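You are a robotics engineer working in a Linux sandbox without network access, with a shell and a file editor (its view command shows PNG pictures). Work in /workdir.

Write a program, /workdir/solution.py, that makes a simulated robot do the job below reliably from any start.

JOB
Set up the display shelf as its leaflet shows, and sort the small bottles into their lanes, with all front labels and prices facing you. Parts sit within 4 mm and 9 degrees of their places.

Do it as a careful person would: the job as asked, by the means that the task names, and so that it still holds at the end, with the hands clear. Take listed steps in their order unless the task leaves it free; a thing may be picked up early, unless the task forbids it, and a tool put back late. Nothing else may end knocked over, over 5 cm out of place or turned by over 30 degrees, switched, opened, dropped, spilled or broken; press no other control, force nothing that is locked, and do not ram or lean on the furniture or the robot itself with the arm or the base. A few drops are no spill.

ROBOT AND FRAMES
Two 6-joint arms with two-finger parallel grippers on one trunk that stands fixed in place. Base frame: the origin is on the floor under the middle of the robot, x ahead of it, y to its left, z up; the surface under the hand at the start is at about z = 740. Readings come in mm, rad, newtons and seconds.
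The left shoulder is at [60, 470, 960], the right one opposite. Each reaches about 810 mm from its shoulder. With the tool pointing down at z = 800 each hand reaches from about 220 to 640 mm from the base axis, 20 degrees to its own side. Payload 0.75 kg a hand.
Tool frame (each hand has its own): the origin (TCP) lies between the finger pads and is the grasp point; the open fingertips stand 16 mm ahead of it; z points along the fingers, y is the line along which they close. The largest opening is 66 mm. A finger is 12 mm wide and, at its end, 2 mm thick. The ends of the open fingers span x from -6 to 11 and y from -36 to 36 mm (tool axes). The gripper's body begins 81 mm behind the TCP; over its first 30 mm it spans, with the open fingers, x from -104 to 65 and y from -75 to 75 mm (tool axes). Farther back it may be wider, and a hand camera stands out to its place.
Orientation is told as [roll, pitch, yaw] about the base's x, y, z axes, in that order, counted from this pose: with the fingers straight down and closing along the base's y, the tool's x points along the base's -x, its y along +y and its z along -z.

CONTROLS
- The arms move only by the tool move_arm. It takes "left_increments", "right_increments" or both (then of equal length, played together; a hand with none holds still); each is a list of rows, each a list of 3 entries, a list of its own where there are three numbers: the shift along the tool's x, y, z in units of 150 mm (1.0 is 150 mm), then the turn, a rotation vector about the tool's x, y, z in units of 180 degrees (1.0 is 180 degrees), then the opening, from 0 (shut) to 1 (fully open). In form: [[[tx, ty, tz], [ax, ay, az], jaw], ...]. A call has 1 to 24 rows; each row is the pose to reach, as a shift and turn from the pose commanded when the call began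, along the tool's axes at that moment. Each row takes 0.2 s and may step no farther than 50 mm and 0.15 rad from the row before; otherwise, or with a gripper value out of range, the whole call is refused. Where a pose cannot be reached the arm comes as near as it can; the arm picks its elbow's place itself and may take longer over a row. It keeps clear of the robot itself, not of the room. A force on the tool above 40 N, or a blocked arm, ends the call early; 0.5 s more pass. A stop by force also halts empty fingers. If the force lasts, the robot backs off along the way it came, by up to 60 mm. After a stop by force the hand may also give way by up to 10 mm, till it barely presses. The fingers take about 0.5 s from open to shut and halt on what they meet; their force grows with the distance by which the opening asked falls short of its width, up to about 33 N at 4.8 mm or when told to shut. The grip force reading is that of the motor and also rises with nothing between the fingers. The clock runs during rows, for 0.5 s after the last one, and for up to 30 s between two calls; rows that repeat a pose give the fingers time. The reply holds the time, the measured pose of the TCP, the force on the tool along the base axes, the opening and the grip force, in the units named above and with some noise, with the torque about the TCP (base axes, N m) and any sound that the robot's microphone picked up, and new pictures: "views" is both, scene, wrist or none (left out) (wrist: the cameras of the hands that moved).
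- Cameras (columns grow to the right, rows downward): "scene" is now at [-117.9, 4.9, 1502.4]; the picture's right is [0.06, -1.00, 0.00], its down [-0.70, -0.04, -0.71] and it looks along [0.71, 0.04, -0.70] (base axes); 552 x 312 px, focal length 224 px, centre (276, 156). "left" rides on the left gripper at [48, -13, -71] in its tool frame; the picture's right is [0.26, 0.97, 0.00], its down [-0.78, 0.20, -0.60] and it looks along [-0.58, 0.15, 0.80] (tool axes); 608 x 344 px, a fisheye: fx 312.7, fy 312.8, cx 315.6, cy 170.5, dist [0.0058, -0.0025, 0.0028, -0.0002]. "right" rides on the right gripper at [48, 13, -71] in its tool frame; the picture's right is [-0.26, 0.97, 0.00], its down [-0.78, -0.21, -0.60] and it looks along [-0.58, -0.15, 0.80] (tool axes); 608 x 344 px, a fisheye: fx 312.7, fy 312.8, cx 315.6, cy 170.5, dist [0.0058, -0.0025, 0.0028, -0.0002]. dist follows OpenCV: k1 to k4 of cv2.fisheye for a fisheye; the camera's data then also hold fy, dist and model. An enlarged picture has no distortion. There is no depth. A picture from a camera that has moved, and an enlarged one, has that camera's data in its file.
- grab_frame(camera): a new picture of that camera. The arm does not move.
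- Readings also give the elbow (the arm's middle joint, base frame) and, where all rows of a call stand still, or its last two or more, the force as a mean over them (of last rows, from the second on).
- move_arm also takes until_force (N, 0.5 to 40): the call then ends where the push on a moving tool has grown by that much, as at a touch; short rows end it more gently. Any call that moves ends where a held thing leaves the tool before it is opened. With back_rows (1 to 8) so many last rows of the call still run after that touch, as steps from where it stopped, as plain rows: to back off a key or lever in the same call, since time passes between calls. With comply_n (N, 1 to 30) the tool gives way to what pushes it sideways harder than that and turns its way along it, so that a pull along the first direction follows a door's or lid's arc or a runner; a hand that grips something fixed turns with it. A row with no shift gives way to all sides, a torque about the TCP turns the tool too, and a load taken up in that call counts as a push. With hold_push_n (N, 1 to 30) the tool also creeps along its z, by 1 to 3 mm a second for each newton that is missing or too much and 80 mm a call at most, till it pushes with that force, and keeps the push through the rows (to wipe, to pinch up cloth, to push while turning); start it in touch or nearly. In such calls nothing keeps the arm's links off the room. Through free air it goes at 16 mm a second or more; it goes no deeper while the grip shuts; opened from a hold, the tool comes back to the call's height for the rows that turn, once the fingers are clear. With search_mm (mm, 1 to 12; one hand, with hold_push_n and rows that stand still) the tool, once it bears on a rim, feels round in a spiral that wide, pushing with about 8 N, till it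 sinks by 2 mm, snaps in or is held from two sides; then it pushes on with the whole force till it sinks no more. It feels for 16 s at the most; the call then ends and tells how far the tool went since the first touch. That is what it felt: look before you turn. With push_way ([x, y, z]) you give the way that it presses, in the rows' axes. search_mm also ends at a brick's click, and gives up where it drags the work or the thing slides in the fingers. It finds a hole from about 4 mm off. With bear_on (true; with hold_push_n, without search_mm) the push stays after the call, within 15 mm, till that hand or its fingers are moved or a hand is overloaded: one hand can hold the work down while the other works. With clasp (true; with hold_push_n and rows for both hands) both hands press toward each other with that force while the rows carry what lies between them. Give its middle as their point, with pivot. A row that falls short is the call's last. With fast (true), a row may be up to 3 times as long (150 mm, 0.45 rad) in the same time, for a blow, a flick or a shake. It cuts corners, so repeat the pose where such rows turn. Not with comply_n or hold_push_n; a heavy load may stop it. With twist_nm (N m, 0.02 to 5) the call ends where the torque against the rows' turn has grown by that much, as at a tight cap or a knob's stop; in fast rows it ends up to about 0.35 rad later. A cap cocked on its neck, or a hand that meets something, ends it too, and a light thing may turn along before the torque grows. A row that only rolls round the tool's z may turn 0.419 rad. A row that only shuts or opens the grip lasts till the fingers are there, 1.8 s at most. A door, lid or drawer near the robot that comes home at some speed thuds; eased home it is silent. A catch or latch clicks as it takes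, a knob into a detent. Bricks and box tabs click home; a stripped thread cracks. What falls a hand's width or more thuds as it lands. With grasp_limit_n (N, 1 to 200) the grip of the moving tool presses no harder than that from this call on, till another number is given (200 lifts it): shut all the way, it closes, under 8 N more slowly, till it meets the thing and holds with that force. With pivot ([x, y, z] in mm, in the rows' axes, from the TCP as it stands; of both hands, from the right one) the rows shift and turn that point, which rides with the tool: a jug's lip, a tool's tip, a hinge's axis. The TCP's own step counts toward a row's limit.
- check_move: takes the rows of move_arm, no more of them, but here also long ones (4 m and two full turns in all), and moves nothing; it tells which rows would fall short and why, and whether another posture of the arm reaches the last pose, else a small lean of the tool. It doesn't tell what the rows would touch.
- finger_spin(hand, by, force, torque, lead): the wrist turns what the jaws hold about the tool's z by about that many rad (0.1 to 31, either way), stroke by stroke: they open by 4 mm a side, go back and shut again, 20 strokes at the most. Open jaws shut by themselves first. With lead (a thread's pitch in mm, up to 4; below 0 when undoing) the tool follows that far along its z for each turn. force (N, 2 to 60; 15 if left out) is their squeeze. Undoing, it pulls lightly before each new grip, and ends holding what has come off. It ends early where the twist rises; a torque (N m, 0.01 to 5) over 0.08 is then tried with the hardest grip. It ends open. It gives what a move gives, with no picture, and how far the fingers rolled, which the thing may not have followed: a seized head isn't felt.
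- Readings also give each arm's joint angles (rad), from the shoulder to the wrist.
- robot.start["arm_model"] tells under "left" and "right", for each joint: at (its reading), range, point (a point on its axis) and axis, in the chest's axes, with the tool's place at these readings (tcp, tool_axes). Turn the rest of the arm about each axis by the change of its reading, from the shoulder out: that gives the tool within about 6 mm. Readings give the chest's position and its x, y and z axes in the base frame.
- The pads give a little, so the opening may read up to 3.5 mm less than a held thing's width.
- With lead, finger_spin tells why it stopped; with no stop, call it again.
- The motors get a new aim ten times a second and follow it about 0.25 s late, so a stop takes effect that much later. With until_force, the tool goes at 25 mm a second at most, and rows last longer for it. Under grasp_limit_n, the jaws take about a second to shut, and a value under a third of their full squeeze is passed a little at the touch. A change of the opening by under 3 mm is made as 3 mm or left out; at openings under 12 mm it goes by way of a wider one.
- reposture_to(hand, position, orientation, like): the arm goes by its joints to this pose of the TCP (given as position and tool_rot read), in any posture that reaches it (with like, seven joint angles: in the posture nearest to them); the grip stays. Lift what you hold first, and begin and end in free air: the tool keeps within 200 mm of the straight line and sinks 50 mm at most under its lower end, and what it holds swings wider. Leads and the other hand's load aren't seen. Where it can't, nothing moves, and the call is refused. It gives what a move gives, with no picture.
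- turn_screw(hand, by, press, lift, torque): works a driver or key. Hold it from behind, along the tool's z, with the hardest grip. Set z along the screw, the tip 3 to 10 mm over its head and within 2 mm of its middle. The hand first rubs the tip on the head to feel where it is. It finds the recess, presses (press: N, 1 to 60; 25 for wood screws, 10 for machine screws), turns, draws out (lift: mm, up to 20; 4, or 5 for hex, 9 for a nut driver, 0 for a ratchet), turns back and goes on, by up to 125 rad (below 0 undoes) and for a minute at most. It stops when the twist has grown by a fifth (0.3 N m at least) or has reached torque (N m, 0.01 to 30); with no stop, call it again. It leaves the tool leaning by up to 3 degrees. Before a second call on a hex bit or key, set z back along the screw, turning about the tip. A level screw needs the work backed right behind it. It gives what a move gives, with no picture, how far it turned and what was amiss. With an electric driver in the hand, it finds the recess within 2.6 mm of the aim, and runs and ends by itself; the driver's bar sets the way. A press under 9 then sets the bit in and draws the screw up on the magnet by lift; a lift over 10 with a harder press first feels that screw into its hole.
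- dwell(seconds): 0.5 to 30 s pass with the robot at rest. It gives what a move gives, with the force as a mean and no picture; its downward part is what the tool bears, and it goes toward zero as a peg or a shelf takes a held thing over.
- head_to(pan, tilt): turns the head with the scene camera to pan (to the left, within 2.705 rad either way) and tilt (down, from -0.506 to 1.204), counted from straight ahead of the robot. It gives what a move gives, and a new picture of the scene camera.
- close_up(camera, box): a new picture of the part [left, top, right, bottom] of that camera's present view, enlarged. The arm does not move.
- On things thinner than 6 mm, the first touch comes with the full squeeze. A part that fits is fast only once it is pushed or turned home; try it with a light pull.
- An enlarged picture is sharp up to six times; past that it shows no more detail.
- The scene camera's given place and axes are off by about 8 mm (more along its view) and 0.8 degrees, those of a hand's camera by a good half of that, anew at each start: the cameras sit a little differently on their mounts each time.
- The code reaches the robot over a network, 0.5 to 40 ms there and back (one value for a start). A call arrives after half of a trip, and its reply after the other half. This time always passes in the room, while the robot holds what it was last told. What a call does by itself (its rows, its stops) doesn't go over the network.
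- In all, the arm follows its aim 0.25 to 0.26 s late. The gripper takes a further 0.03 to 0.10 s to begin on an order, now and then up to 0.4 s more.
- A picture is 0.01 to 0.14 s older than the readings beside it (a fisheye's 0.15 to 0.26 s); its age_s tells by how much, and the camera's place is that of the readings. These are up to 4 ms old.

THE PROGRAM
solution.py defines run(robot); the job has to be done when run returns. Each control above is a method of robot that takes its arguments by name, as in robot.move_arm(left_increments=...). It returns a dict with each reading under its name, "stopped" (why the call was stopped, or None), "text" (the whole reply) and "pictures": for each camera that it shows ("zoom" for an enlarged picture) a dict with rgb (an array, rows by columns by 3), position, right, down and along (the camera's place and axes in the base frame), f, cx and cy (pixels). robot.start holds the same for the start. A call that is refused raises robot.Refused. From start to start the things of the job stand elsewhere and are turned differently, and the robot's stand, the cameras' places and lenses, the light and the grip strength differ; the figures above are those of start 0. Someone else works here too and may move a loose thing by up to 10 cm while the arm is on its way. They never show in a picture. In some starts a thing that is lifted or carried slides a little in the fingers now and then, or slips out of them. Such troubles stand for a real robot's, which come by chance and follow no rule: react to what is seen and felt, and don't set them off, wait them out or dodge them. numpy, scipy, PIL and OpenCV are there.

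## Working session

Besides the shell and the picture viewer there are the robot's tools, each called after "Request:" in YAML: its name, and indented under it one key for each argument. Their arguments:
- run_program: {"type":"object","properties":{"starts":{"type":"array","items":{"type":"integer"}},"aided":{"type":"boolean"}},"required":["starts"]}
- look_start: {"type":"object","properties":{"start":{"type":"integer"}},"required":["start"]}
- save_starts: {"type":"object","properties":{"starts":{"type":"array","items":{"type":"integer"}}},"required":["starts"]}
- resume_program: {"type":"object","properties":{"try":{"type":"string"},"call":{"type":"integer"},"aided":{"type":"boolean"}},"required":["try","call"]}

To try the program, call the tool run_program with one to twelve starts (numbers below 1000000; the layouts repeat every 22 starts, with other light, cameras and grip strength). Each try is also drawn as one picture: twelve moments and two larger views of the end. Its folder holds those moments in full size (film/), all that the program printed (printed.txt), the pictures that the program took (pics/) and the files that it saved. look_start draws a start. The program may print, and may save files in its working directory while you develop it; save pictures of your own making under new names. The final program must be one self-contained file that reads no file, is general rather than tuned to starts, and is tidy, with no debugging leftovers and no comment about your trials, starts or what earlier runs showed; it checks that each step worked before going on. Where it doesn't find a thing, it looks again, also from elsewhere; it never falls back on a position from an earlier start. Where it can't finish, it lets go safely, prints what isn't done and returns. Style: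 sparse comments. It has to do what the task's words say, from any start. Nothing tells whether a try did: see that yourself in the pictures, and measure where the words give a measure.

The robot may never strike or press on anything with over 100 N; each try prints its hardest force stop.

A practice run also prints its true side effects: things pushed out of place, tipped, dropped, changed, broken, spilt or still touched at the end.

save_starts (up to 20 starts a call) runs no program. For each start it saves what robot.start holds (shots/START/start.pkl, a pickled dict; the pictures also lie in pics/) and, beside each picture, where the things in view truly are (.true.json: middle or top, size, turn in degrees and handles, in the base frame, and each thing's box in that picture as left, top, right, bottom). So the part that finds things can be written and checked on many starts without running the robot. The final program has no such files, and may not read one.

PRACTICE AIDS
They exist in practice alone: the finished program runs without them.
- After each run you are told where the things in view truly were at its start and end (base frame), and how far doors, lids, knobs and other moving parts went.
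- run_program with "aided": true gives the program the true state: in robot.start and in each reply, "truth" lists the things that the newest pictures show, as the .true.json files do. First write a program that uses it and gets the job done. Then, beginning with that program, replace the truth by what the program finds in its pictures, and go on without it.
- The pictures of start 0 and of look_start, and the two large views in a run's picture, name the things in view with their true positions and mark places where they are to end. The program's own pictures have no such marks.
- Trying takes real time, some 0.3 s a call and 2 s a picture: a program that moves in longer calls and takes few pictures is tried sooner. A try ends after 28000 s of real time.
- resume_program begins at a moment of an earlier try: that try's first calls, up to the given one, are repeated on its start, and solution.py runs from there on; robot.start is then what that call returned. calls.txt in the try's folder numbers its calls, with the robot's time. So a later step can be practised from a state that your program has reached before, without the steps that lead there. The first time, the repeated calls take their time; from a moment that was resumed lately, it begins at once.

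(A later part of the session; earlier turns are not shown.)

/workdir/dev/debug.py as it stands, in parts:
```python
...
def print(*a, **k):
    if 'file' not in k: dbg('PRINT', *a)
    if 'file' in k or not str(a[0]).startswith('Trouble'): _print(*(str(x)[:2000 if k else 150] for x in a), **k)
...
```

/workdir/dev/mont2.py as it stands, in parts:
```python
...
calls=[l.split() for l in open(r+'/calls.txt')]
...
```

View /workdir/runs/069_start393/film.png

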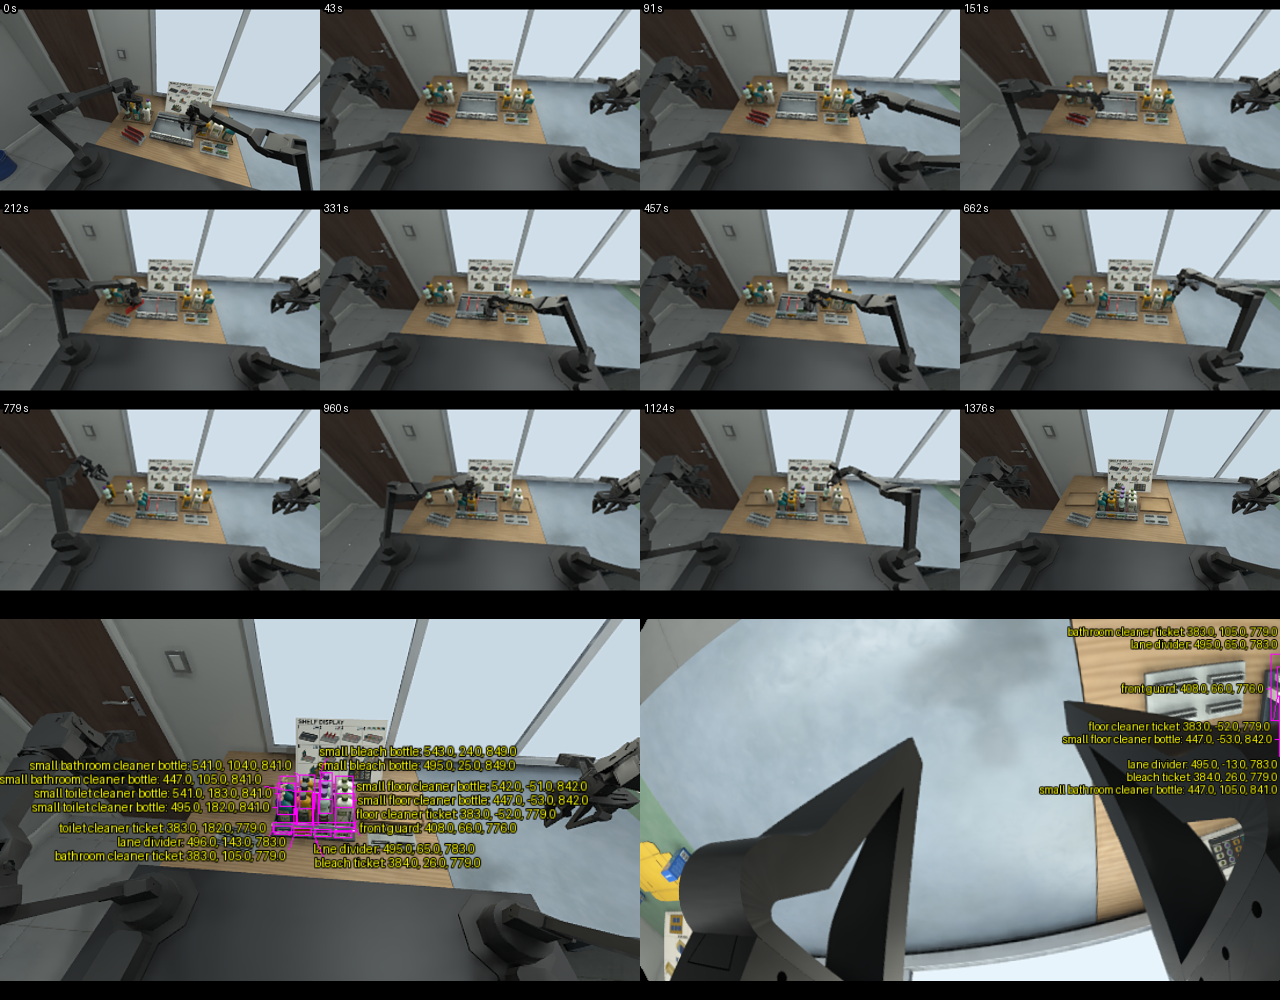

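Request:
run_program:
  starts: [403,404,405,406,407,408]

```text
start 403: the program ran to its end; ended at 1406 s after 1217 calls; force stops 0; side effects: none; picture: runs/070_start403/film.png
truly, at the start (base frame, mm): lane divider middle [386.0, 389.0, 775.0], turned -96.0 degrees; lane divider middle [420.0, 385.0, 775.0], turned -96.0 degrees; lane divider middle [454.0, 381.0, 775.0], turned -96.0 degrees; front guard middle [641.0, 57.0, 768.0], turned -86.0 degrees; toilet cleaner ticket middle [358.0, -310.0, 771.0], turned -115.0 degrees; bathroom cleaner ticket middle [355.0, -203.0, 771.0], turned -115.0 degrees; bleach ticket middle [315.0, -290.0, 771.0], turned -115.0 degrees; floor cleaner ticket middle [398.0, -223.0, 771.0], turned -115.0 degrees; small bleach bottle middle [541.0, 516.0, 837.0], turned 56.0 degrees; small toilet cleaner bottle middle [550.0, 429.0, 829.0], turned -76.0 degrees; small floor cleaner bottle middle [559.0, 340.0, 829.0], turned 88.0 degrees; small bathroom cleaner bottle middle [619.0, 523.0, 829.0], turned -98.0 degrees; small toilet cleaner bottle middle [628.0, 435.0, 829.0], turned 111.0 degrees; small bleach bottle middle [636.0, 348.0, 837.0], turned -154.0 degrees; small bathroom cleaner bottle middle [539.0, -180.0, 829.0], turned 96.0 degrees; small floor cleaner bottle middle [539.0, -268.0, 829.0], turned -100.0 degrees
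truly, at the end (base frame, mm): lane divider middle [496.0, 143.0, 783.0], turned 180.0 degrees; lane divider middle [495.0, 65.0, 783.0], turned 180.0 degrees; lane divider middle [495.0, -13.0, 783.0], turned 180.0 degrees; front guard middle [408.0, 64.0, 776.0], turned -90.0 degrees; toilet cleaner ticket middle [383.0, 182.0, 779.0], turned -90.0 degrees; bathroom cleaner ticket middle [383.0, 105.0, 779.0], turned -90.0 degrees; bleach ticket middle [383.0, 26.0, 779.0], turned -90.0 degrees; floor cleaner ticket middle [383.0, -51.0, 779.0], turned -90.0 degrees; small bleach bottle middle [544.0, 26.0, 849.0], turned -90.0 degrees; small toilet cleaner bottle middle [541.0, 182.0, 841.0], turned -87.0 degrees; small floor cleaner bottle middle [447.0, -53.0, 842.0], turned -89.0 degrees; small bathroom cleaner bottle middle [542.0, 104.0, 841.0], turned -90.0 degrees; small toilet cleaner bottle middle [493.0, 181.0, 841.0], turned -89.0 degrees; small bleach bottle middle [495.0, 27.0, 849.0], turned -91.0 degrees; small bathroom cleaner bottle middle [449.0, 103.0, 841.0], turned -91.0 degrees; small floor cleaner bottle middle [543.0, -52.0, 842.0], turned -89.0 degrees
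Trouble: the toilet cleaner ticket is not seen in the fingers.
The display is set up.

start 404: the program ran to its end; ended at 1461 s after 1261 calls; force stops 0; side effects: none; picture: runs/070_start404/film.png
truly, at the start (base frame, mm): lane divider middle [393.0, 337.0, 775.0], turned -87.0 degrees; lane divider middle [427.0, 339.0, 775.0], turned -87.0 degrees; lane divider middle [461.0, 341.0, 775.0], turned -87.0 degrees; front guard middle [633.0, 15.0, 768.0], turned -92.0 degrees; toilet cleaner ticket middle [315.0, -300.0, 771.0], turned -87.0 degrees; bathroom cleaner ticket middle [262.0, -207.0, 771.0], turned -87.0 degrees; bleach ticket middle [267.0, -303.0, 771.0], turned -87.0 degrees; floor cleaner ticket middle [310.0, -205.0, 771.0], turned -87.0 degrees; small bleach bottle middle [544.0, 442.0, 837.0], turned 48.0 degrees; small toilet cleaner bottle middle [541.0, 355.0, 829.0], turned -84.0 degrees; small floor cleaner bottle middle [538.0, 266.0, 829.0], turned 80.0 degrees; small bathroom cleaner bottle middle [622.0, 439.0, 829.0], turned -106.0 degrees; small toilet cleaner bottle middle [619.0, 350.0, 829.0], turned 103.0 degrees; small bleach bottle middle [616.0, 264.0, 837.0], turned -162.0 degrees; small bathroom cleaner bottle middle [539.0, -236.0, 829.0], turned 101.0 degrees; small floor cleaner bottle middle [546.0, -324.0, 829.0], turned -95.0 degrees
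truly, at the end (base frame, mm): lane divider middle [495.0, -63.0, 783.0], turned 0.0 degrees; lane divider middle [494.0, 15.0, 783.0], turned 180.0 degrees; lane divider middle [494.0, 93.0, 783.0], turned 180.0 degrees; front guard middle [408.0, 15.0, 776.0], turned -90.0 degrees; toilet cleaner ticket middle [383.0, 133.0, 779.0], turned -90.0 degrees; bathroom cleaner ticket middle [383.0, 54.0, 779.0], turned -90.0 degrees; bleach ticket middle [383.0, -24.0, 779.0], turned -90.0 degrees; floor cleaner ticket middle [383.0, -102.0, 779.0], turned -90.0 degrees; small bleach bottle middle [494.0, -24.0, 849.0], turned -90.0 degrees; small toilet cleaner bottle middle [542.0, 133.0, 841.0], turned -86.0 degrees; small floor cleaner bottle middle [447.0, -102.0, 842.0], turned -86.0 degrees; small bathroom cleaner bottle middle [542.0, 53.0, 841.0], turned -90.0 degrees; small toilet cleaner bottle middle [492.0, 131.0, 841.0], turned -89.0 degrees; small bleach bottle middle [448.0, -24.0, 849.0], turned -93.0 degrees; small bathroom cleaner bottle middle [446.0, 54.0, 841.0], turned -90.0 degrees; small floor cleaner bottle middle [544.0, -102.0, 842.0], turned -89.0 degrees
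Trouble: the left hand has landed on something.
Trouble: the left arm stopped: stopped in row 8 (left hand): the held thing left the tool; the commanded pose is now the measured one.
The display is set up.

start 405: the program ran to its end; ended at 1312 s after 1101 calls; force stops 0; side effects: none; picture: runs/070_start405/film.png
truly, at the start (base frame, mm): lane divider middle [299.0, 365.0, 775.0], turned -77.0 degrees; lane divider middle [332.0, 373.0, 775.0], turned -77.0 degrees; lane divider middle [365.0, 381.0, 775.0], turned -77.0 degrees; front guard middle [652.0, 99.0, 768.0], turned -92.0 degrees; toilet cleaner ticket middle [435.0, -320.0, 771.0], turned -86.0 degrees; bathroom cleaner ticket middle [381.0, -227.0, 771.0], turned -86.0 degrees; bleach ticket middle [387.0, -323.0, 771.0], turned -86.0 degrees; floor cleaner ticket middle [429.0, -224.0, 771.0], turned -86.0 degrees; small bleach bottle middle [557.0, 515.0, 837.0], turned 52.0 degrees; small toilet cleaner bottle middle [559.0, 428.0, 829.0], turned -80.0 degrees; small floor cleaner bottle middle [562.0, 339.0, 829.0], turned 84.0 degrees; small bathroom cleaner bottle middle [635.0, 517.0, 829.0], turned -102.0 degrees; small toilet cleaner bottle middle [638.0, 428.0, 829.0], turned 107.0 degrees; small bleach bottle middle [640.0, 341.0, 837.0], turned -158.0 degrees; small bathroom cleaner bottle middle [553.0, -181.0, 829.0], turned 95.0 degrees; small floor cleaner bottle middle [551.0, -269.0, 829.0], turned -101.0 degrees
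truly, at the end (base frame, mm): lane divider middle [496.0, 143.0, 783.0], turned 0.0 degrees; lane divider middle [495.0, 65.0, 783.0], turned 180.0 degrees; lane divider middle [494.0, -13.0, 783.0], turned 0.0 degrees; front guard middle [408.0, 65.0, 776.0], turned -90.0 degrees; toilet cleaner ticket middle [383.0, 181.0, 779.0], turned -90.0 degrees; bathroom cleaner ticket middle [383.0, 105.0, 779.0], turned -90.0 degrees; bleach ticket middle [383.0, 26.0, 779.0], turned -90.0 degrees; floor cleaner ticket middle [383.0, -51.0, 779.0], turned -90.0 degrees; small bleach bottle middle [543.0, 25.0, 849.0], turned -91.0 degrees; small toilet cleaner bottle middle [542.0, 181.0, 841.0], turned -87.0 degrees; small floor cleaner bottle middle [447.0, -52.0, 842.0], turned -89.0 degrees; small bathroom cleaner bottle middle [543.0, 102.0, 841.0], turned -90.0 degrees; small toilet cleaner bottle middle [494.0, 183.0, 841.0], turned -88.0 degrees; small bleach bottle middle [495.0, 26.0, 849.0], turned -90.0 degrees; small bathroom cleaner bottle middle [447.0, 104.0, 841.0], turned -91.0 degrees; small floor cleaner bottle middle [544.0, -52.0, 842.0], turned -90.0 degrees
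The display is set up.

start 406: the program ran to its end; ended at 1308 s after 1092 calls; force stops 0; side effects: none; picture: runs/070_start406/film.png
truly, at the start (base frame, mm): lane divider middle [283.0, 365.0, 775.0], turned -71.0 degrees; lane divider middle [315.0, 376.0, 775.0], turned -71.0 degrees; lane divider middle [347.0, 386.0, 775.0], turned -71.0 degrees; front guard middle [638.0, 66.0, 768.0], turned -88.0 degrees; toilet cleaner ticket middle [329.0, -249.0, 771.0], turned -91.0 degrees; bathroom cleaner ticket middle [283.0, -152.0, 771.0], turned -91.0 degrees; bleach ticket middle [281.0, -248.0, 771.0], turned -91.0 degrees; floor cleaner ticket middle [331.0, -153.0, 771.0], turned -91.0 degrees; small bleach bottle middle [518.0, 481.0, 837.0], turned 51.0 degrees; small toilet cleaner bottle middle [519.0, 394.0, 829.0], turned -81.0 degrees; small floor cleaner bottle middle [521.0, 304.0, 829.0], turned 83.0 degrees; small bathroom cleaner bottle middle [596.0, 482.0, 829.0], turned -103.0 degrees; small toilet cleaner bottle middle [598.0, 393.0, 829.0], turned 106.0 degrees; small bleach bottle middle [599.0, 306.0, 837.0], turned -159.0 degrees; small bathroom cleaner bottle middle [539.0, -194.0, 829.0], turned 94.0 degrees; small floor cleaner bottle middle [536.0, -282.0, 829.0], turned -102.0 degrees
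truly, at the end (base frame, mm): lane divider middle [495.0, 142.0, 783.0], turned 180.0 degrees; lane divider middle [495.0, 65.0, 783.0], turned 180.0 degrees; lane divider middle [496.0, -13.0, 783.0], turned 0.0 degrees; front guard middle [408.0, 65.0, 776.0], turned -90.0 degrees; toilet cleaner ticket middle [383.0, 181.0, 779.0], turned -90.0 degrees; bathroom cleaner ticket middle [383.0, 103.0, 779.0], turned -90.0 degrees; bleach ticket middle [383.0, 26.0, 779.0], turned -90.0 degrees; floor cleaner ticket middle [384.0, -51.0, 779.0], turned -90.0 degrees; small bleach bottle middle [495.0, 25.0, 849.0], turned -90.0 degrees; small toilet cleaner bottle middle [541.0, 183.0, 841.0], turned -87.0 degrees; small floor cleaner bottle middle [446.0, -51.0, 842.0], turned -88.0 degrees; small bathroom cleaner bottle middle [542.0, 103.0, 841.0], turned -90.0 degrees; small toilet cleaner bottle middle [493.0, 183.0, 841.0], turned -87.0 degrees; small bleach bottle middle [543.0, 26.0, 849.0], turned -92.0 degrees; small bathroom cleaner bottle middle [448.0, 105.0, 841.0], turned -90.0 degrees; small floor cleaner bottle middle [543.0, -51.0, 842.0], turned -89.0 degrees
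The display is set up.

start 407: the program ran to its end; ended at 1324 s after 1126 calls; force stops 0; side effects: none; picture: runs/070_start407/film.png
truly, at the start (base frame, mm): lane divider middle [322.0, 429.0, 775.0], turned -113.0 degrees; lane divider middle [354.0, 416.0, 775.0], turned -113.0 degrees; lane divider middle [385.0, 403.0, 775.0], turned -113.0 degrees; front guard middle [655.0, 121.0, 768.0], turned -89.0 degrees; toilet cleaner ticket middle [381.0, -244.0, 771.0], turned -74.0 degrees; bathroom cleaner ticket middle [309.0, -165.0, 771.0], turned -74.0 degrees; bleach ticket middle [335.0, -257.0, 771.0], turned -74.0 degrees; floor cleaner ticket middle [355.0, -151.0, 771.0], turned -74.0 degrees; small bleach bottle middle [529.0, 548.0, 837.0], turned 46.0 degrees; small toilet cleaner bottle middle [523.0, 461.0, 829.0], turned -86.0 degrees; small floor cleaner bottle middle [517.0, 372.0, 829.0], turned 78.0 degrees; small bathroom cleaner bottle middle [607.0, 543.0, 829.0], turned -108.0 degrees; small toilet cleaner bottle middle [601.0, 454.0, 829.0], turned 101.0 degrees; small bleach bottle middle [595.0, 367.0, 837.0], turned -164.0 degrees; small bathroom cleaner bottle middle [528.0, -141.0, 829.0], turned 93.0 degrees; small floor cleaner bottle middle [524.0, -229.0, 829.0], turned -103.0 degrees
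truly, at the end (base frame, mm): lane divider middle [496.0, 193.0, 783.0], turned 180.0 degrees; lane divider middle [496.0, 115.0, 783.0], turned 0.0 degrees; lane divider middle [496.0, 37.0, 783.0], turned 0.0 degrees; front guard middle [408.0, 114.0, 776.0], turned -90.0 degrees; toilet cleaner ticket middle [383.0, 231.0, 779.0], turned -90.0 degrees; bathroom cleaner ticket middle [383.0, 153.0, 779.0], turned -90.0 degrees; bleach ticket middle [383.0, 76.0, 779.0], turned -90.0 degrees; floor cleaner ticket middle [383.0, -2.0, 779.0], turned -90.0 degrees; small bleach bottle middle [544.0, 76.0, 849.0], turned -89.0 degrees; small toilet cleaner bottle middle [542.0, 233.0, 841.0], turned -87.0 degrees; small floor cleaner bottle middle [447.0, -1.0, 842.0], turned -89.0 degrees; small bathroom cleaner bottle middle [540.0, 154.0, 841.0], turned -90.0 degrees; small toilet cleaner bottle middle [493.0, 232.0, 841.0], turned -89.0 degrees; small bleach bottle middle [495.0, 76.0, 849.0], turned -91.0 degrees; small bathroom cleaner bottle middle [447.0, 154.0, 841.0], turned -90.0 degrees; small floor cleaner bottle middle [544.0, -1.0, 842.0], turned -90.0 degrees
The display is set up.

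start 408: the program ran to its end; ended at 1509 s after 1276 calls; force stops 0; side effects: none; picture: runs/070_start408/film.png
truly, at the start (base frame, mm): lane divider middle [393.0, 374.0, 775.0], turned -90.0 degrees; lane divider middle [427.0, 374.0, 775.0], turned -90.0 degrees; lane divider middle [461.0, 374.0, 775.0], turned -90.0 degrees; front guard middle [682.0, 81.0, 768.0], turned -89.0 degrees; toilet cleaner ticket middle [385.0, -265.0, 771.0], turned -74.0 degrees; bathroom cleaner ticket middle [312.0, -186.0, 771.0], turned -74.0 degrees; bleach ticket middle [338.0, -278.0, 771.0], turned -74.0 degrees; floor cleaner ticket middle [359.0, -173.0, 771.0], turned -74.0 degrees; small bleach bottle middle [570.0, 502.0, 837.0], turned 58.0 degrees; small toilet cleaner bottle middle [583.0, 416.0, 829.0], turned -74.0 degrees; small floor cleaner bottle middle [596.0, 327.0, 829.0], turned 90.0 degrees; small bathroom cleaner bottle middle [648.0, 513.0, 829.0], turned -96.0 degrees; small toilet cleaner bottle middle [661.0, 425.0, 829.0], turned 113.0 degrees; small bleach bottle middle [673.0, 339.0, 837.0], turned -152.0 degrees; small bathroom cleaner bottle middle [585.0, -172.0, 829.0], turned 94.0 degrees; small floor cleaner bottle middle [582.0, -260.0, 829.0], turned -102.0 degrees
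truly, at the end (base frame, mm): lane divider middle [546.0, -13.0, 783.0], turned 0.0 degrees; lane divider middle [545.0, 143.0, 783.0], turned 180.0 degrees; lane divider middle [546.0, 65.0, 783.0], turned 0.0 degrees; front guard middle [458.0, 66.0, 776.0], turned -90.0 degrees; toilet cleaner ticket middle [433.0, 182.0, 779.0], turned -90.0 degrees; bathroom cleaner ticket middle [433.0, 105.0, 779.0], turned -90.0 degrees; bleach ticket middle [434.0, 27.0, 779.0], turned -90.0 degrees; floor cleaner ticket middle [433.0, -52.0, 779.0], turned -90.0 degrees; small bleach bottle middle [593.0, 26.0, 849.0], turned -91.0 degrees; small toilet cleaner bottle middle [594.0, 182.0, 841.0], turned -87.0 degrees; small floor cleaner bottle middle [498.0, -52.0, 842.0], turned -88.0 degrees; small bathroom cleaner bottle middle [591.0, 103.0, 841.0], turned -90.0 degrees; small toilet cleaner bottle middle [496.0, 181.0, 841.0], turned -88.0 degrees; small bleach bottle middle [545.0, 25.0, 849.0], turned -89.0 degrees; small bathroom cleaner bottle middle [498.0, 103.0, 841.0], turned -91.0 degrees; small floor cleaner bottle middle [594.0, -52.0, 842.0], turned -90.0 degrees
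The display is set up.
```

```bash
cd /workdir; python3 dev/ends.py 070; cp m.png ends070.png; grep -n "has landed" -B22 -A8 src/d_kin.py
```

```text
/workdir/runs/070_start403 [1267, 1271, 1272, 1277] (552, 312)
/workdir/runs/070_start404 [1316, 1317, 1322, 1323] (552, 312)
/workdir/runs/070_start405 [1150, 1154, 1155, 1160] (552, 312)
/workdir/runs/070_start406 [1141, 1145, 1146, 1152] (552, 312)
/workdir/runs/070_start407 [1176, 1180, 1181, 1186] (552, 312)
/workdir/runs/070_start408 [1328, 1333, 1334, 1339] (552, 312)
169-    def go(self, goal, pace=1.0, free=True):
170-        """One eased straight move, slow where a joint has to turn much. In free air it teaches the joints' lag."""
171-        start, before, shares = self.hand.T, self.hand.q, np.linspace(0, 1, 31)
172-        distance, angle = apart(start, goal)
173-        turns = np.abs(np.diff(self.solve(between(start, goal, shares))[0], axis=0)) / self.JOINT_STEPS
174-        least = max(distance / 38, angle / 0.125, 0.001) / pace / len(turns)
175-        spans = np.cumsum(np.r_[0, np.maximum(turns.max(1).clip(0, 3), least)])
176-        span = spans[-1]
177-        if span > 19 and distance + 130 * angle > 30:
178-            self.go(between(start, goal, [0.5])[0], pace, free)
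179-            return self.go(goal, pace, free)
180-        count = int(np.ceil(span + 3 if span > 3 else 2 * np.sqrt(3 * span))) + 1
181-        speeds = np.minimum(np.minimum(np.arange(count) + 0.7, np.arange(count)[::-1] + 0.1), 3)
182-        path, room = self.solve(between(start, goal, np.interp(np.cumsum(speeds) / speeds.sum(), spans / span, shares)))
183-        if room[-1] < -0.046:
184-            raise Trouble(f"the {self.side} arm cannot reach its aim")
185-        commands = []
186-        for q, step in zip(path, np.diff(path, axis=0, prepend=[before])):
187-            self.way = np.clip(self.way + step / 0.001, -1, 1)
188-            commands.append(self.holding(q))
189-        self.send(commands)
190-        if free and (self.hand.T - goal)[2, 3] > 15:
191:            raise Trouble(f"the {self.side} hand has landed on something")
192-        if free:
193-            self.learn(path[-1].clip(self.chain.low, self.chain.high) - self.hand.q, np.abs(path[-1] - before).max())
194-
195-    def holding(self, q):
196-        """The command under which the joints come to rest at these readings."""
197-        aim = q + self.lag[:, 0] + self.lag[:, 1] * self.way + self.lag[:, 2] * self.load(q)
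198-        return self.shoulder @ self.chain.forward(np.clip(aim, self.chain.low, self.chain.high))[2]
199-
```

View /workdir/ends070.png

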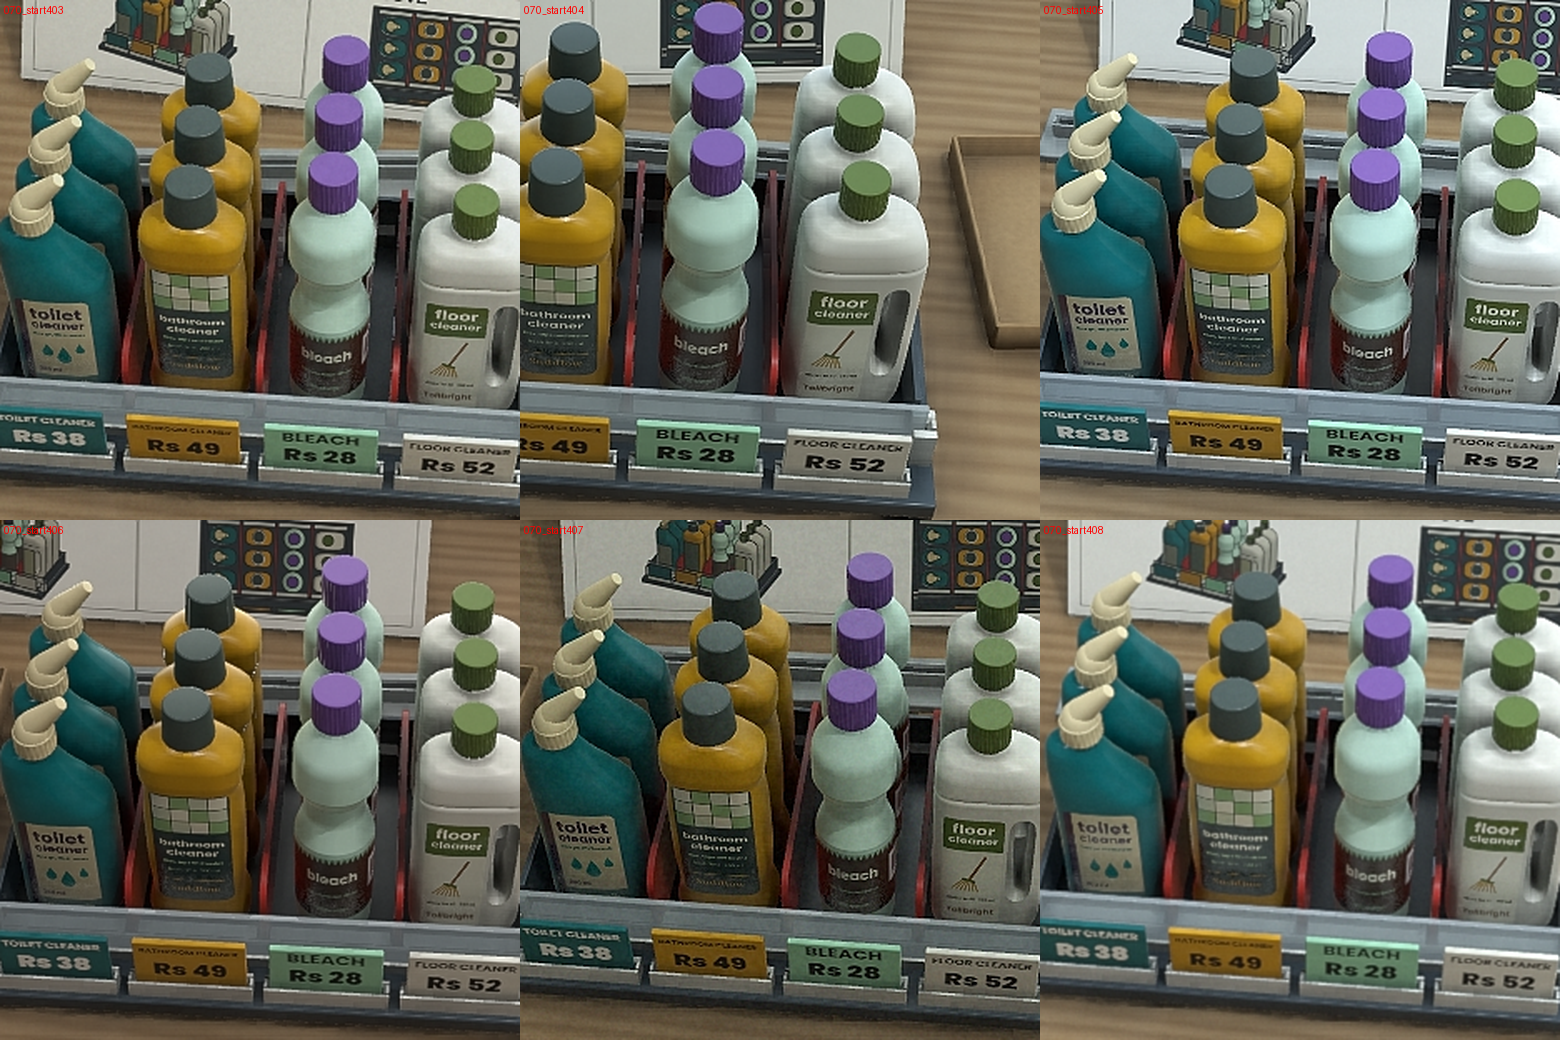

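```bash
cd /workdir; ls runs/070_start404 runs/070_start404/film; head -3 runs/070_start404/calls.txt; python3 - <<'EOF'
for run in ('070_start404','070_start403'):
    L=[l.split() for l in open(f'/workdir/runs/{run}/calls.txt')]
    s=''.join({'close_up':'c','move_arm':'m','reposture_to':'R'}.get(l[3],'?') for l in L)
    import re
    print(run)
    for m in re.finditer(r'Rc+',s): print('  ',m.start()+1,L[m.start()][1],len(m.group())-1, s[max(0,m.start()-25):m.end()+3])
EOF
cat dev/mont2.py
```

```text
runs/070_start404:
calls.txt
end
film
film.png
pics
printed.txt
solution.py

runs/070_start404/film:
00_0s.png
01_42s.png
02_92s.png
03_149s.png
04_240s.png
05_341s.png
06_525s.png
07_682s.png
08_844s.png
09_1046s.png
10_1222s.png
11_1461s.png
1 1.2 s head_to
2 3.3 s move_arm
3 6.9 s move_arm
070_start404
   7 14.8 39 ?mmRmmRcccccccccccccccccccccccccccccccccccccccmcm
   217 261.7 4 ccmccmccmccmmmmccmmmccmmmRccccmmm
   233 289.3 4 cmmmccmmmRccccmmmccmmmmmmRccccmmm
   279 341.7 4 ccmccmccmccmccmmccmmmccmmRccccmmc
   449 535.2 3 cmmmccmccmccmmmmccmmmccmmRcccmmc
   821 971.4 10 cmmmccmmmRmmmccmmmRmmmmmmRccccccccccmmm
   1259 1460.8 2 cmccmccmmccmccmccmmmccmmmRcc
070_start403
   7 12.6 38 ?mmRmmRccccccccccccccccccccccccccccccccccccccmcm
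   172 209.3 4 mmmccmccmccmccmmccmmmccmmRccccmmm
   226 271.7 4 mmccmmmmmmmmccmmccmmmccmmRccccmmc
   453 532.8 3 cmmmccmccmccmmmccmmmccmmmRcccmmc
   1216 1405.8 1 cmccmccmccmccmmccmmmccmmmRc
import sys,glob,os
from PIL import Image, ImageDraw
r='/workdir/runs/'+sys.argv[1]; want=[int(a) for a in sys.argv[2:]]
calls=[l.split() for l in open(r+'/calls.txt')]
cu=[int(c[0]) for c in calls if c[3]=='close_up']
ids=sorted(int(os.path.basename(f).split('_')[0]) for f in glob.glob(r+'/pics/*_zoom.png'))
ims=[]
for i,c in zip(ids,cu[-len(ids):]):
    if c in want:
        im=Image.open(f'{r}/pics/{i:03d}_zoom.png').convert('RGB'); im.thumbnail((390,260)); ImageDraw.Draw(im).text((4,4),f'call {c} pic {i}',fill=(255,255,0)); ims.append(im)
H=max(im.size[1] for im in ims); M=Image.new('RGB',(390*4,H*((len(ims)+3)//4)))
for k,im in enumerate(ims): M.paste(im,(390*(k%4),H*(k//4)))
M.save('/workdir/m.png'); print(len(ims))
```

```bash
cd /workdir; python3 dev/mont2.py 070_start404 218 219 220 221 225 226 234 235 236 237 241 242 243 244 245 246 247 248 249 250; sed -n '217,245p' runs/070_start404/calls.txt | awk '{printf "%s:%s:%s ", $1,$2,substr($4,1,1)}'
```

```text
12
217:261.7:r 218:261.7:c 219:262.0:c 220:262.4:c 221:262.5:c 222:268.3:m 223:271.6:m 224:273.0:m 225:273.0:c 226:273.2:c 227:274.9:m 228:276.8:m 229:278.3:m 230:279.9:m 231:283.4:m 232:288.6:m 233:289.3:r 234:289.3:c 235:289.6:c 236:289.9:c 237:290.1:c 238:292.5:m 239:295.8:m 240:300.5:m 241:302.4:m 242:302.5:c 243:302.7:c 244:304.8:m 245:305.9:m 
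```

View /workdir/m.png

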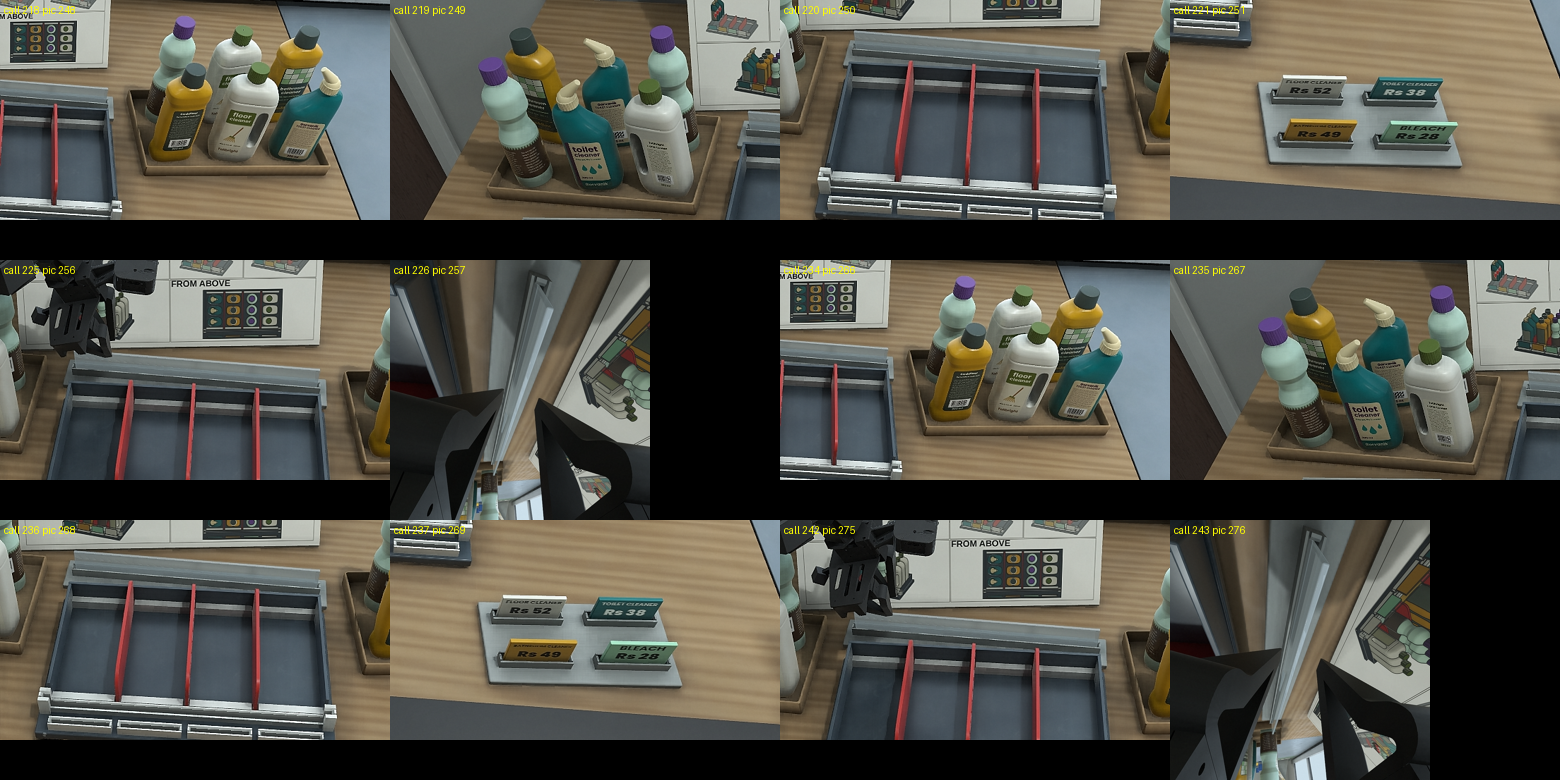

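Request:
run_program:
  starts: [409,410,411,412,413,414]

```text
start 409: the program ran to its end; ended at 1265 s after 1080 calls; force stops 0; side effects: none; picture: runs/071_start409/film.png
truly, at the start (base frame, mm): lane divider middle [344.0, 363.0, 775.0], turned -107.0 degrees; lane divider middle [376.0, 353.0, 775.0], turned -107.0 degrees; lane divider middle [409.0, 343.0, 775.0], turned -107.0 degrees; front guard middle [639.0, 67.0, 768.0], turned -91.0 degrees; toilet cleaner ticket middle [405.0, -276.0, 771.0], turned -94.0 degrees; bathroom cleaner ticket middle [364.0, -177.0, 771.0], turned -94.0 degrees; bleach ticket middle [357.0, -273.0, 771.0], turned -94.0 degrees; floor cleaner ticket middle [411.0, -180.0, 771.0], turned -94.0 degrees; small bleach bottle middle [564.0, 493.0, 837.0], turned 47.0 degrees; small toilet cleaner bottle middle [559.0, 406.0, 829.0], turned -85.0 degrees; small floor cleaner bottle middle [553.0, 317.0, 829.0], turned 79.0 degrees; small bathroom cleaner bottle middle [642.0, 488.0, 829.0], turned -107.0 degrees; small toilet cleaner bottle middle [637.0, 399.0, 829.0], turned 102.0 degrees; small bleach bottle middle [631.0, 312.0, 837.0], turned -163.0 degrees; small bathroom cleaner bottle middle [519.0, -194.0, 829.0], turned 95.0 degrees; small floor cleaner bottle middle [517.0, -282.0, 829.0], turned -101.0 degrees
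truly, at the end (base frame, mm): lane divider middle [496.0, 143.0, 783.0], turned 0.0 degrees; lane divider middle [495.0, 64.0, 783.0], turned 0.0 degrees; lane divider middle [495.0, -13.0, 783.0], turned 0.0 degrees; front guard middle [408.0, 65.0, 776.0], turned -90.0 degrees; toilet cleaner ticket middle [383.0, 182.0, 779.0], turned -90.0 degrees; bathroom cleaner ticket middle [383.0, 105.0, 779.0], turned -91.0 degrees; bleach ticket middle [383.0, 26.0, 779.0], turned -90.0 degrees; floor cleaner ticket middle [383.0, -52.0, 779.0], turned -90.0 degrees; small bleach bottle middle [543.0, 26.0, 849.0], turned -90.0 degrees; small toilet cleaner bottle middle [542.0, 182.0, 841.0], turned -87.0 degrees; small floor cleaner bottle middle [447.0, -52.0, 842.0], turned -89.0 degrees; small bathroom cleaner bottle middle [543.0, 103.0, 841.0], turned -90.0 degrees; small toilet cleaner bottle middle [493.0, 182.0, 841.0], turned -87.0 degrees; small bleach bottle middle [495.0, 25.0, 849.0], turned -89.0 degrees; small bathroom cleaner bottle middle [447.0, 104.0, 841.0], turned -91.0 degrees; small floor cleaner bottle middle [544.0, -51.0, 842.0], turned -89.0 degrees
The display is set up.

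start 410: the program ran to its end; ended at 1382 s after 1151 calls; force stops 0; side effects: none; picture: runs/071_start410/film.png
truly, at the start (base frame, mm): lane divider middle [351.0, 356.0, 775.0], turned -81.0 degrees; lane divider middle [384.0, 362.0, 775.0], turned -81.0 degrees; lane divider middle [418.0, 367.0, 775.0], turned -81.0 degrees; front guard middle [640.0, 60.0, 768.0], turned -86.0 degrees; toilet cleaner ticket middle [425.0, -313.0, 771.0], turned -108.0 degrees; bathroom cleaner ticket middle [410.0, -206.0, 771.0], turned -108.0 degrees; bleach ticket middle [379.0, -298.0, 771.0], turned -108.0 degrees; floor cleaner ticket middle [455.0, -222.0, 771.0], turned -108.0 degrees; small bleach bottle middle [523.0, 494.0, 837.0], turned 61.0 degrees; small toilet cleaner bottle middle [540.0, 409.0, 829.0], turned -71.0 degrees; small floor cleaner bottle middle [558.0, 321.0, 829.0], turned 93.0 degrees; small bathroom cleaner bottle middle [599.0, 510.0, 829.0], turned -93.0 degrees; small toilet cleaner bottle middle [617.0, 422.0, 829.0], turned 116.0 degrees; small bleach bottle middle [634.0, 337.0, 837.0], turned -149.0 degrees; small bathroom cleaner bottle middle [555.0, -187.0, 829.0], turned 97.0 degrees; small floor cleaner bottle middle [558.0, -275.0, 829.0], turned -99.0 degrees
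truly, at the end (base frame, mm): lane divider middle [495.0, -13.0, 783.0], turned 0.0 degrees; lane divider middle [496.0, 143.0, 783.0], turned -180.0 degrees; lane divider middle [494.0, 66.0, 790.0], turned 179.0 degrees; front guard middle [408.0, 66.0, 776.0], turned -90.0 degrees; toilet cleaner ticket middle [383.0, 182.0, 779.0], turned -90.0 degrees; bathroom cleaner ticket middle [383.0, 104.0, 779.0], turned -90.0 degrees; bleach ticket middle [383.0, 27.0, 779.0], turned -90.0 degrees; floor cleaner ticket middle [383.0, -51.0, 779.0], turned -90.0 degrees; small bleach bottle middle [543.0, 26.0, 849.0], turned -88.0 degrees; small toilet cleaner bottle middle [542.0, 184.0, 841.0], turned -88.0 degrees; small floor cleaner bottle middle [447.0, -51.0, 842.0], turned -89.0 degrees; small bathroom cleaner bottle middle [543.0, 105.0, 841.0], turned -90.0 degrees; small toilet cleaner bottle middle [494.0, 181.0, 841.0], turned -89.0 degrees; small bleach bottle middle [495.0, 25.0, 849.0], turned -89.0 degrees; small bathroom cleaner bottle middle [447.0, 105.0, 841.0], turned -91.0 degrees; small floor cleaner bottle middle [544.0, -51.0, 842.0], turned -89.0 degrees
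Trouble: the right arm cannot reach its aim.
The display is set up.

start 411: the program ran to its end; ended at 1568 s after 1344 calls; force stops 0; side effects: none; picture: runs/071_start411/film.png
truly, at the start (base frame, mm): lane divider middle [379.0, 423.0, 775.0], turned -71.0 degrees; lane divider middle [411.0, 434.0, 775.0], turned -71.0 degrees; lane divider middle [443.0, 445.0, 775.0], turned -71.0 degrees; front guard middle [688.0, 143.0, 768.0], turned -85.0 degrees; toilet cleaner ticket middle [431.0, -232.0, 771.0], turned -99.0 degrees; bathroom cleaner ticket middle [399.0, -130.0, 771.0], turned -99.0 degrees; bleach ticket middle [384.0, -224.0, 771.0], turned -99.0 degrees; floor cleaner ticket middle [446.0, -137.0, 771.0], turned -99.0 degrees; small bleach bottle middle [579.0, 558.0, 837.0], turned 51.0 degrees; small toilet cleaner bottle middle [580.0, 471.0, 829.0], turned -81.0 degrees; small floor cleaner bottle middle [581.0, 382.0, 829.0], turned 83.0 degrees; small bathroom cleaner bottle middle [657.0, 559.0, 829.0], turned -103.0 degrees; small toilet cleaner bottle middle [659.0, 469.0, 829.0], turned 106.0 degrees; small bleach bottle middle [659.0, 383.0, 837.0], turned -159.0 degrees; small bathroom cleaner bottle middle [568.0, -123.0, 829.0], turned 96.0 degrees; small floor cleaner bottle middle [568.0, -210.0, 829.0], turned -100.0 degrees
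truly, at the end (base frame, mm): lane divider middle [545.0, 193.0, 783.0], turned 180.0 degrees; lane divider middle [546.0, 115.0, 783.0], turned 0.0 degrees; lane divider middle [545.0, 37.0, 783.0], turned 0.0 degrees; front guard middle [458.0, 116.0, 776.0], turned -90.0 degrees; toilet cleaner ticket middle [433.0, 232.0, 779.0], turned -90.0 degrees; bathroom cleaner ticket middle [433.0, 153.0, 779.0], turned -90.0 degrees; bleach ticket middle [433.0, 76.0, 779.0], turned -90.0 degrees; floor cleaner ticket middle [433.0, -2.0, 779.0], turned -90.0 degrees; small bleach bottle middle [594.0, 75.0, 849.0], turned -91.0 degrees; small toilet cleaner bottle middle [592.0, 232.0, 841.0], turned -87.0 degrees; small floor cleaner bottle middle [498.0, -1.0, 842.0], turned -89.0 degrees; small bathroom cleaner bottle middle [592.0, 154.0, 841.0], turned -92.0 degrees; small toilet cleaner bottle middle [546.0, 231.0, 841.0], turned -86.0 degrees; small bleach bottle middle [543.0, 76.0, 849.0], turned -90.0 degrees; small bathroom cleaner bottle middle [546.0, 153.0, 841.0], turned -91.0 degrees; small floor cleaner bottle middle [595.0, -1.0, 842.0], turned -89.0 degrees
The display is set up.

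start 412: the program ran to its end; ended at 1339 s after 1153 calls; force stops 0; side effects: none; picture: runs/071_start412/film.png
truly, at the start (base frame, mm): lane divider middle [358.0, 368.0, 775.0], turned -100.0 degrees; lane divider middle [391.0, 362.0, 775.0], turned -100.0 degrees; lane divider middle [425.0, 356.0, 775.0], turned -100.0 degrees; front guard middle [653.0, 69.0, 768.0], turned -92.0 degrees; toilet cleaner ticket middle [381.0, -299.0, 771.0], turned -110.0 degrees; bathroom cleaner ticket middle [369.0, -192.0, 771.0], turned -110.0 degrees; bleach ticket middle [336.0, -282.0, 771.0], turned -110.0 degrees; floor cleaner ticket middle [414.0, -209.0, 771.0], turned -110.0 degrees; small bleach bottle middle [544.0, 493.0, 837.0], turned 50.0 degrees; small toilet cleaner bottle middle [544.0, 407.0, 829.0], turned -82.0 degrees; small floor cleaner bottle middle [545.0, 317.0, 829.0], turned 82.0 degrees; small bathroom cleaner bottle middle [622.0, 494.0, 829.0], turned -104.0 degrees; small toilet cleaner bottle middle [623.0, 404.0, 829.0], turned 105.0 degrees; small bleach bottle middle [623.0, 318.0, 837.0], turned -160.0 degrees; small bathroom cleaner bottle middle [518.0, -186.0, 829.0], turned 104.0 degrees; small floor cleaner bottle middle [531.0, -273.0, 829.0], turned -92.0 degrees
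truly, at the end (base frame, mm): lane divider middle [495.0, 143.0, 783.0], turned -180.0 degrees; lane divider middle [495.0, 65.0, 783.0], turned -180.0 degrees; lane divider middle [496.0, -13.0, 783.0], turned 180.0 degrees; front guard middle [408.0, 65.0, 776.0], turned -90.0 degrees; toilet cleaner ticket middle [383.0, 183.0, 779.0], turned -90.0 degrees; bathroom cleaner ticket middle [383.0, 105.0, 779.0], turned -90.0 degrees; bleach ticket middle [383.0, 27.0, 779.0], turned -90.0 degrees; floor cleaner ticket middle [383.0, -52.0, 779.0], turned -90.0 degrees; small bleach bottle middle [543.0, 25.0, 849.0], turned -90.0 degrees; small toilet cleaner bottle middle [541.0, 183.0, 841.0], turned -87.0 degrees; small floor cleaner bottle middle [447.0, -52.0, 842.0], turned -89.0 degrees; small bathroom cleaner bottle middle [542.0, 104.0, 841.0], turned -90.0 degrees; small toilet cleaner bottle middle [494.0, 182.0, 841.0], turned -88.0 degrees; small bleach bottle middle [448.0, 26.0, 849.0], turned -90.0 degrees; small bathroom cleaner bottle middle [448.0, 104.0, 841.0], turned -93.0 degrees; small floor cleaner bottle middle [542.0, -51.0, 842.0], turned -89.0 degrees
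Trouble: the left arm stopped: stopped in row 8 (left hand): the held thing left the tool; the commanded pose is now the measured one.
The display is set up.

start 413: the program ran to its end; ended at 1419 s after 1156 calls; force stops 0; side effects: none; picture: runs/071_start413/film.png
truly, at the start (base frame, mm): lane divider middle [308.0, 309.0, 775.0], turned -91.0 degrees; lane divider middle [342.0, 309.0, 775.0], turned -91.0 degrees; lane divider middle [376.0, 308.0, 775.0], turned -91.0 degrees; front guard middle [652.0, 22.0, 768.0], turned -87.0 degrees; toilet cleaner ticket middle [410.0, -357.0, 771.0], turned -70.0 degrees; bathroom cleaner ticket middle [332.0, -283.0, 771.0], turned -70.0 degrees; bleach ticket middle [365.0, -373.0, 771.0], turned -70.0 degrees; floor cleaner ticket middle [377.0, -267.0, 771.0], turned -70.0 degrees; small bleach bottle middle [562.0, 457.0, 837.0], turned 44.0 degrees; small toilet cleaner bottle middle [553.0, 371.0, 829.0], turned -88.0 degrees; small floor cleaner bottle middle [544.0, 282.0, 829.0], turned 76.0 degrees; small bathroom cleaner bottle middle [640.0, 449.0, 829.0], turned -110.0 degrees; small toilet cleaner bottle middle [631.0, 360.0, 829.0], turned 99.0 degrees; small bleach bottle middle [622.0, 274.0, 837.0], turned -166.0 degrees; small bathroom cleaner bottle middle [516.0, -222.0, 829.0], turned 96.0 degrees; small floor cleaner bottle middle [516.0, -310.0, 829.0], turned -100.0 degrees
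truly, at the end (base frame, mm): lane divider middle [495.0, 93.0, 783.0], turned -180.0 degrees; lane divider middle [494.0, 16.0, 783.0], turned 180.0 degrees; lane divider middle [495.0, -63.0, 783.0], turned 0.0 degrees; front guard middle [408.0, 16.0, 776.0], turned -90.0 degrees; toilet cleaner ticket middle [383.0, 133.0, 779.0], turned -90.0 degrees; bathroom cleaner ticket middle [383.0, 55.0, 779.0], turned -90.0 degrees; bleach ticket middle [383.0, -23.0, 779.0], turned -90.0 degrees; floor cleaner ticket middle [383.0, -101.0, 779.0], turned -90.0 degrees; small bleach bottle middle [495.0, -24.0, 849.0], turned -88.0 degrees; small toilet cleaner bottle middle [542.0, 133.0, 841.0], turned -87.0 degrees; small floor cleaner bottle middle [448.0, -101.0, 842.0], turned -93.0 degrees; small bathroom cleaner bottle middle [494.0, 54.0, 841.0], turned -90.0 degrees; small toilet cleaner bottle middle [494.0, 131.0, 841.0], turned -90.0 degrees; small bleach bottle middle [448.0, -24.0, 849.0], turned -88.0 degrees; small bathroom cleaner bottle middle [448.0, 54.0, 841.0], turned -91.0 degrees; small floor cleaner bottle middle [545.0, -102.0, 842.0], turned -90.0 degrees
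Trouble: the left arm stopped: stopped in row 8 (left hand): the held thing left the tool; the commanded pose is now the measured one.
The display is set up.

start 414: the program ran to its end; ended at 1476 s after 1217 calls; force stops 0; side effects: none; picture: runs/071_start414/film.png
truly, at the start (base frame, mm): lane divider middle [405.0, 449.0, 775.0], turned -116.0 degrees; lane divider middle [436.0, 435.0, 775.0], turned -116.0 degrees; lane divider middle [466.0, 420.0, 775.0], turned -116.0 degrees; front guard middle [692.0, 133.0, 768.0], turned -87.0 degrees; toilet cleaner ticket middle [457.0, -238.0, 771.0], turned -79.0 degrees; bathroom cleaner ticket middle [392.0, -153.0, 771.0], turned -79.0 degrees; bleach ticket middle [410.0, -247.0, 771.0], turned -79.0 degrees; floor cleaner ticket middle [439.0, -144.0, 771.0], turned -79.0 degrees; small bleach bottle middle [605.0, 563.0, 837.0], turned 50.0 degrees; small toilet cleaner bottle middle [604.0, 477.0, 829.0], turned -82.0 degrees; small floor cleaner bottle middle [604.0, 387.0, 829.0], turned 82.0 degrees; small bathroom cleaner bottle middle [683.0, 563.0, 829.0], turned -104.0 degrees; small toilet cleaner bottle middle [683.0, 474.0, 829.0], turned 105.0 degrees; small bleach bottle middle [682.0, 387.0, 837.0], turned -160.0 degrees; small bathroom cleaner bottle middle [579.0, -134.0, 829.0], turned 101.0 degrees; small floor cleaner bottle middle [587.0, -221.0, 829.0], turned -95.0 degrees
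truly, at the end (base frame, mm): lane divider middle [545.0, 192.0, 783.0], turned 0.0 degrees; lane divider middle [546.0, 114.0, 783.0], turned 0.0 degrees; lane divider middle [546.0, 37.0, 783.0], turned 0.0 degrees; front guard middle [458.0, 114.0, 776.0], turned -90.0 degrees; toilet cleaner ticket middle [433.0, 232.0, 779.0], turned -90.0 degrees; bathroom cleaner ticket middle [433.0, 154.0, 779.0], turned -90.0 degrees; bleach ticket middle [433.0, 77.0, 779.0], turned -90.0 degrees; floor cleaner ticket middle [433.0, -1.0, 779.0], turned -90.0 degrees; small bleach bottle middle [593.0, 74.0, 849.0], turned -90.0 degrees; small toilet cleaner bottle middle [593.0, 233.0, 841.0], turned -87.0 degrees; small floor cleaner bottle middle [497.0, -1.0, 842.0], turned -89.0 degrees; small bathroom cleaner bottle middle [592.0, 154.0, 841.0], turned -90.0 degrees; small toilet cleaner bottle middle [497.0, 232.0, 841.0], turned -88.0 degrees; small bleach bottle middle [545.0, 75.0, 849.0], turned -90.0 degrees; small bathroom cleaner bottle middle [544.0, 155.0, 841.0], turned -90.0 degrees; small floor cleaner bottle middle [593.0, -1.0, 842.0], turned -89.0 degrees
The display is set up.
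```

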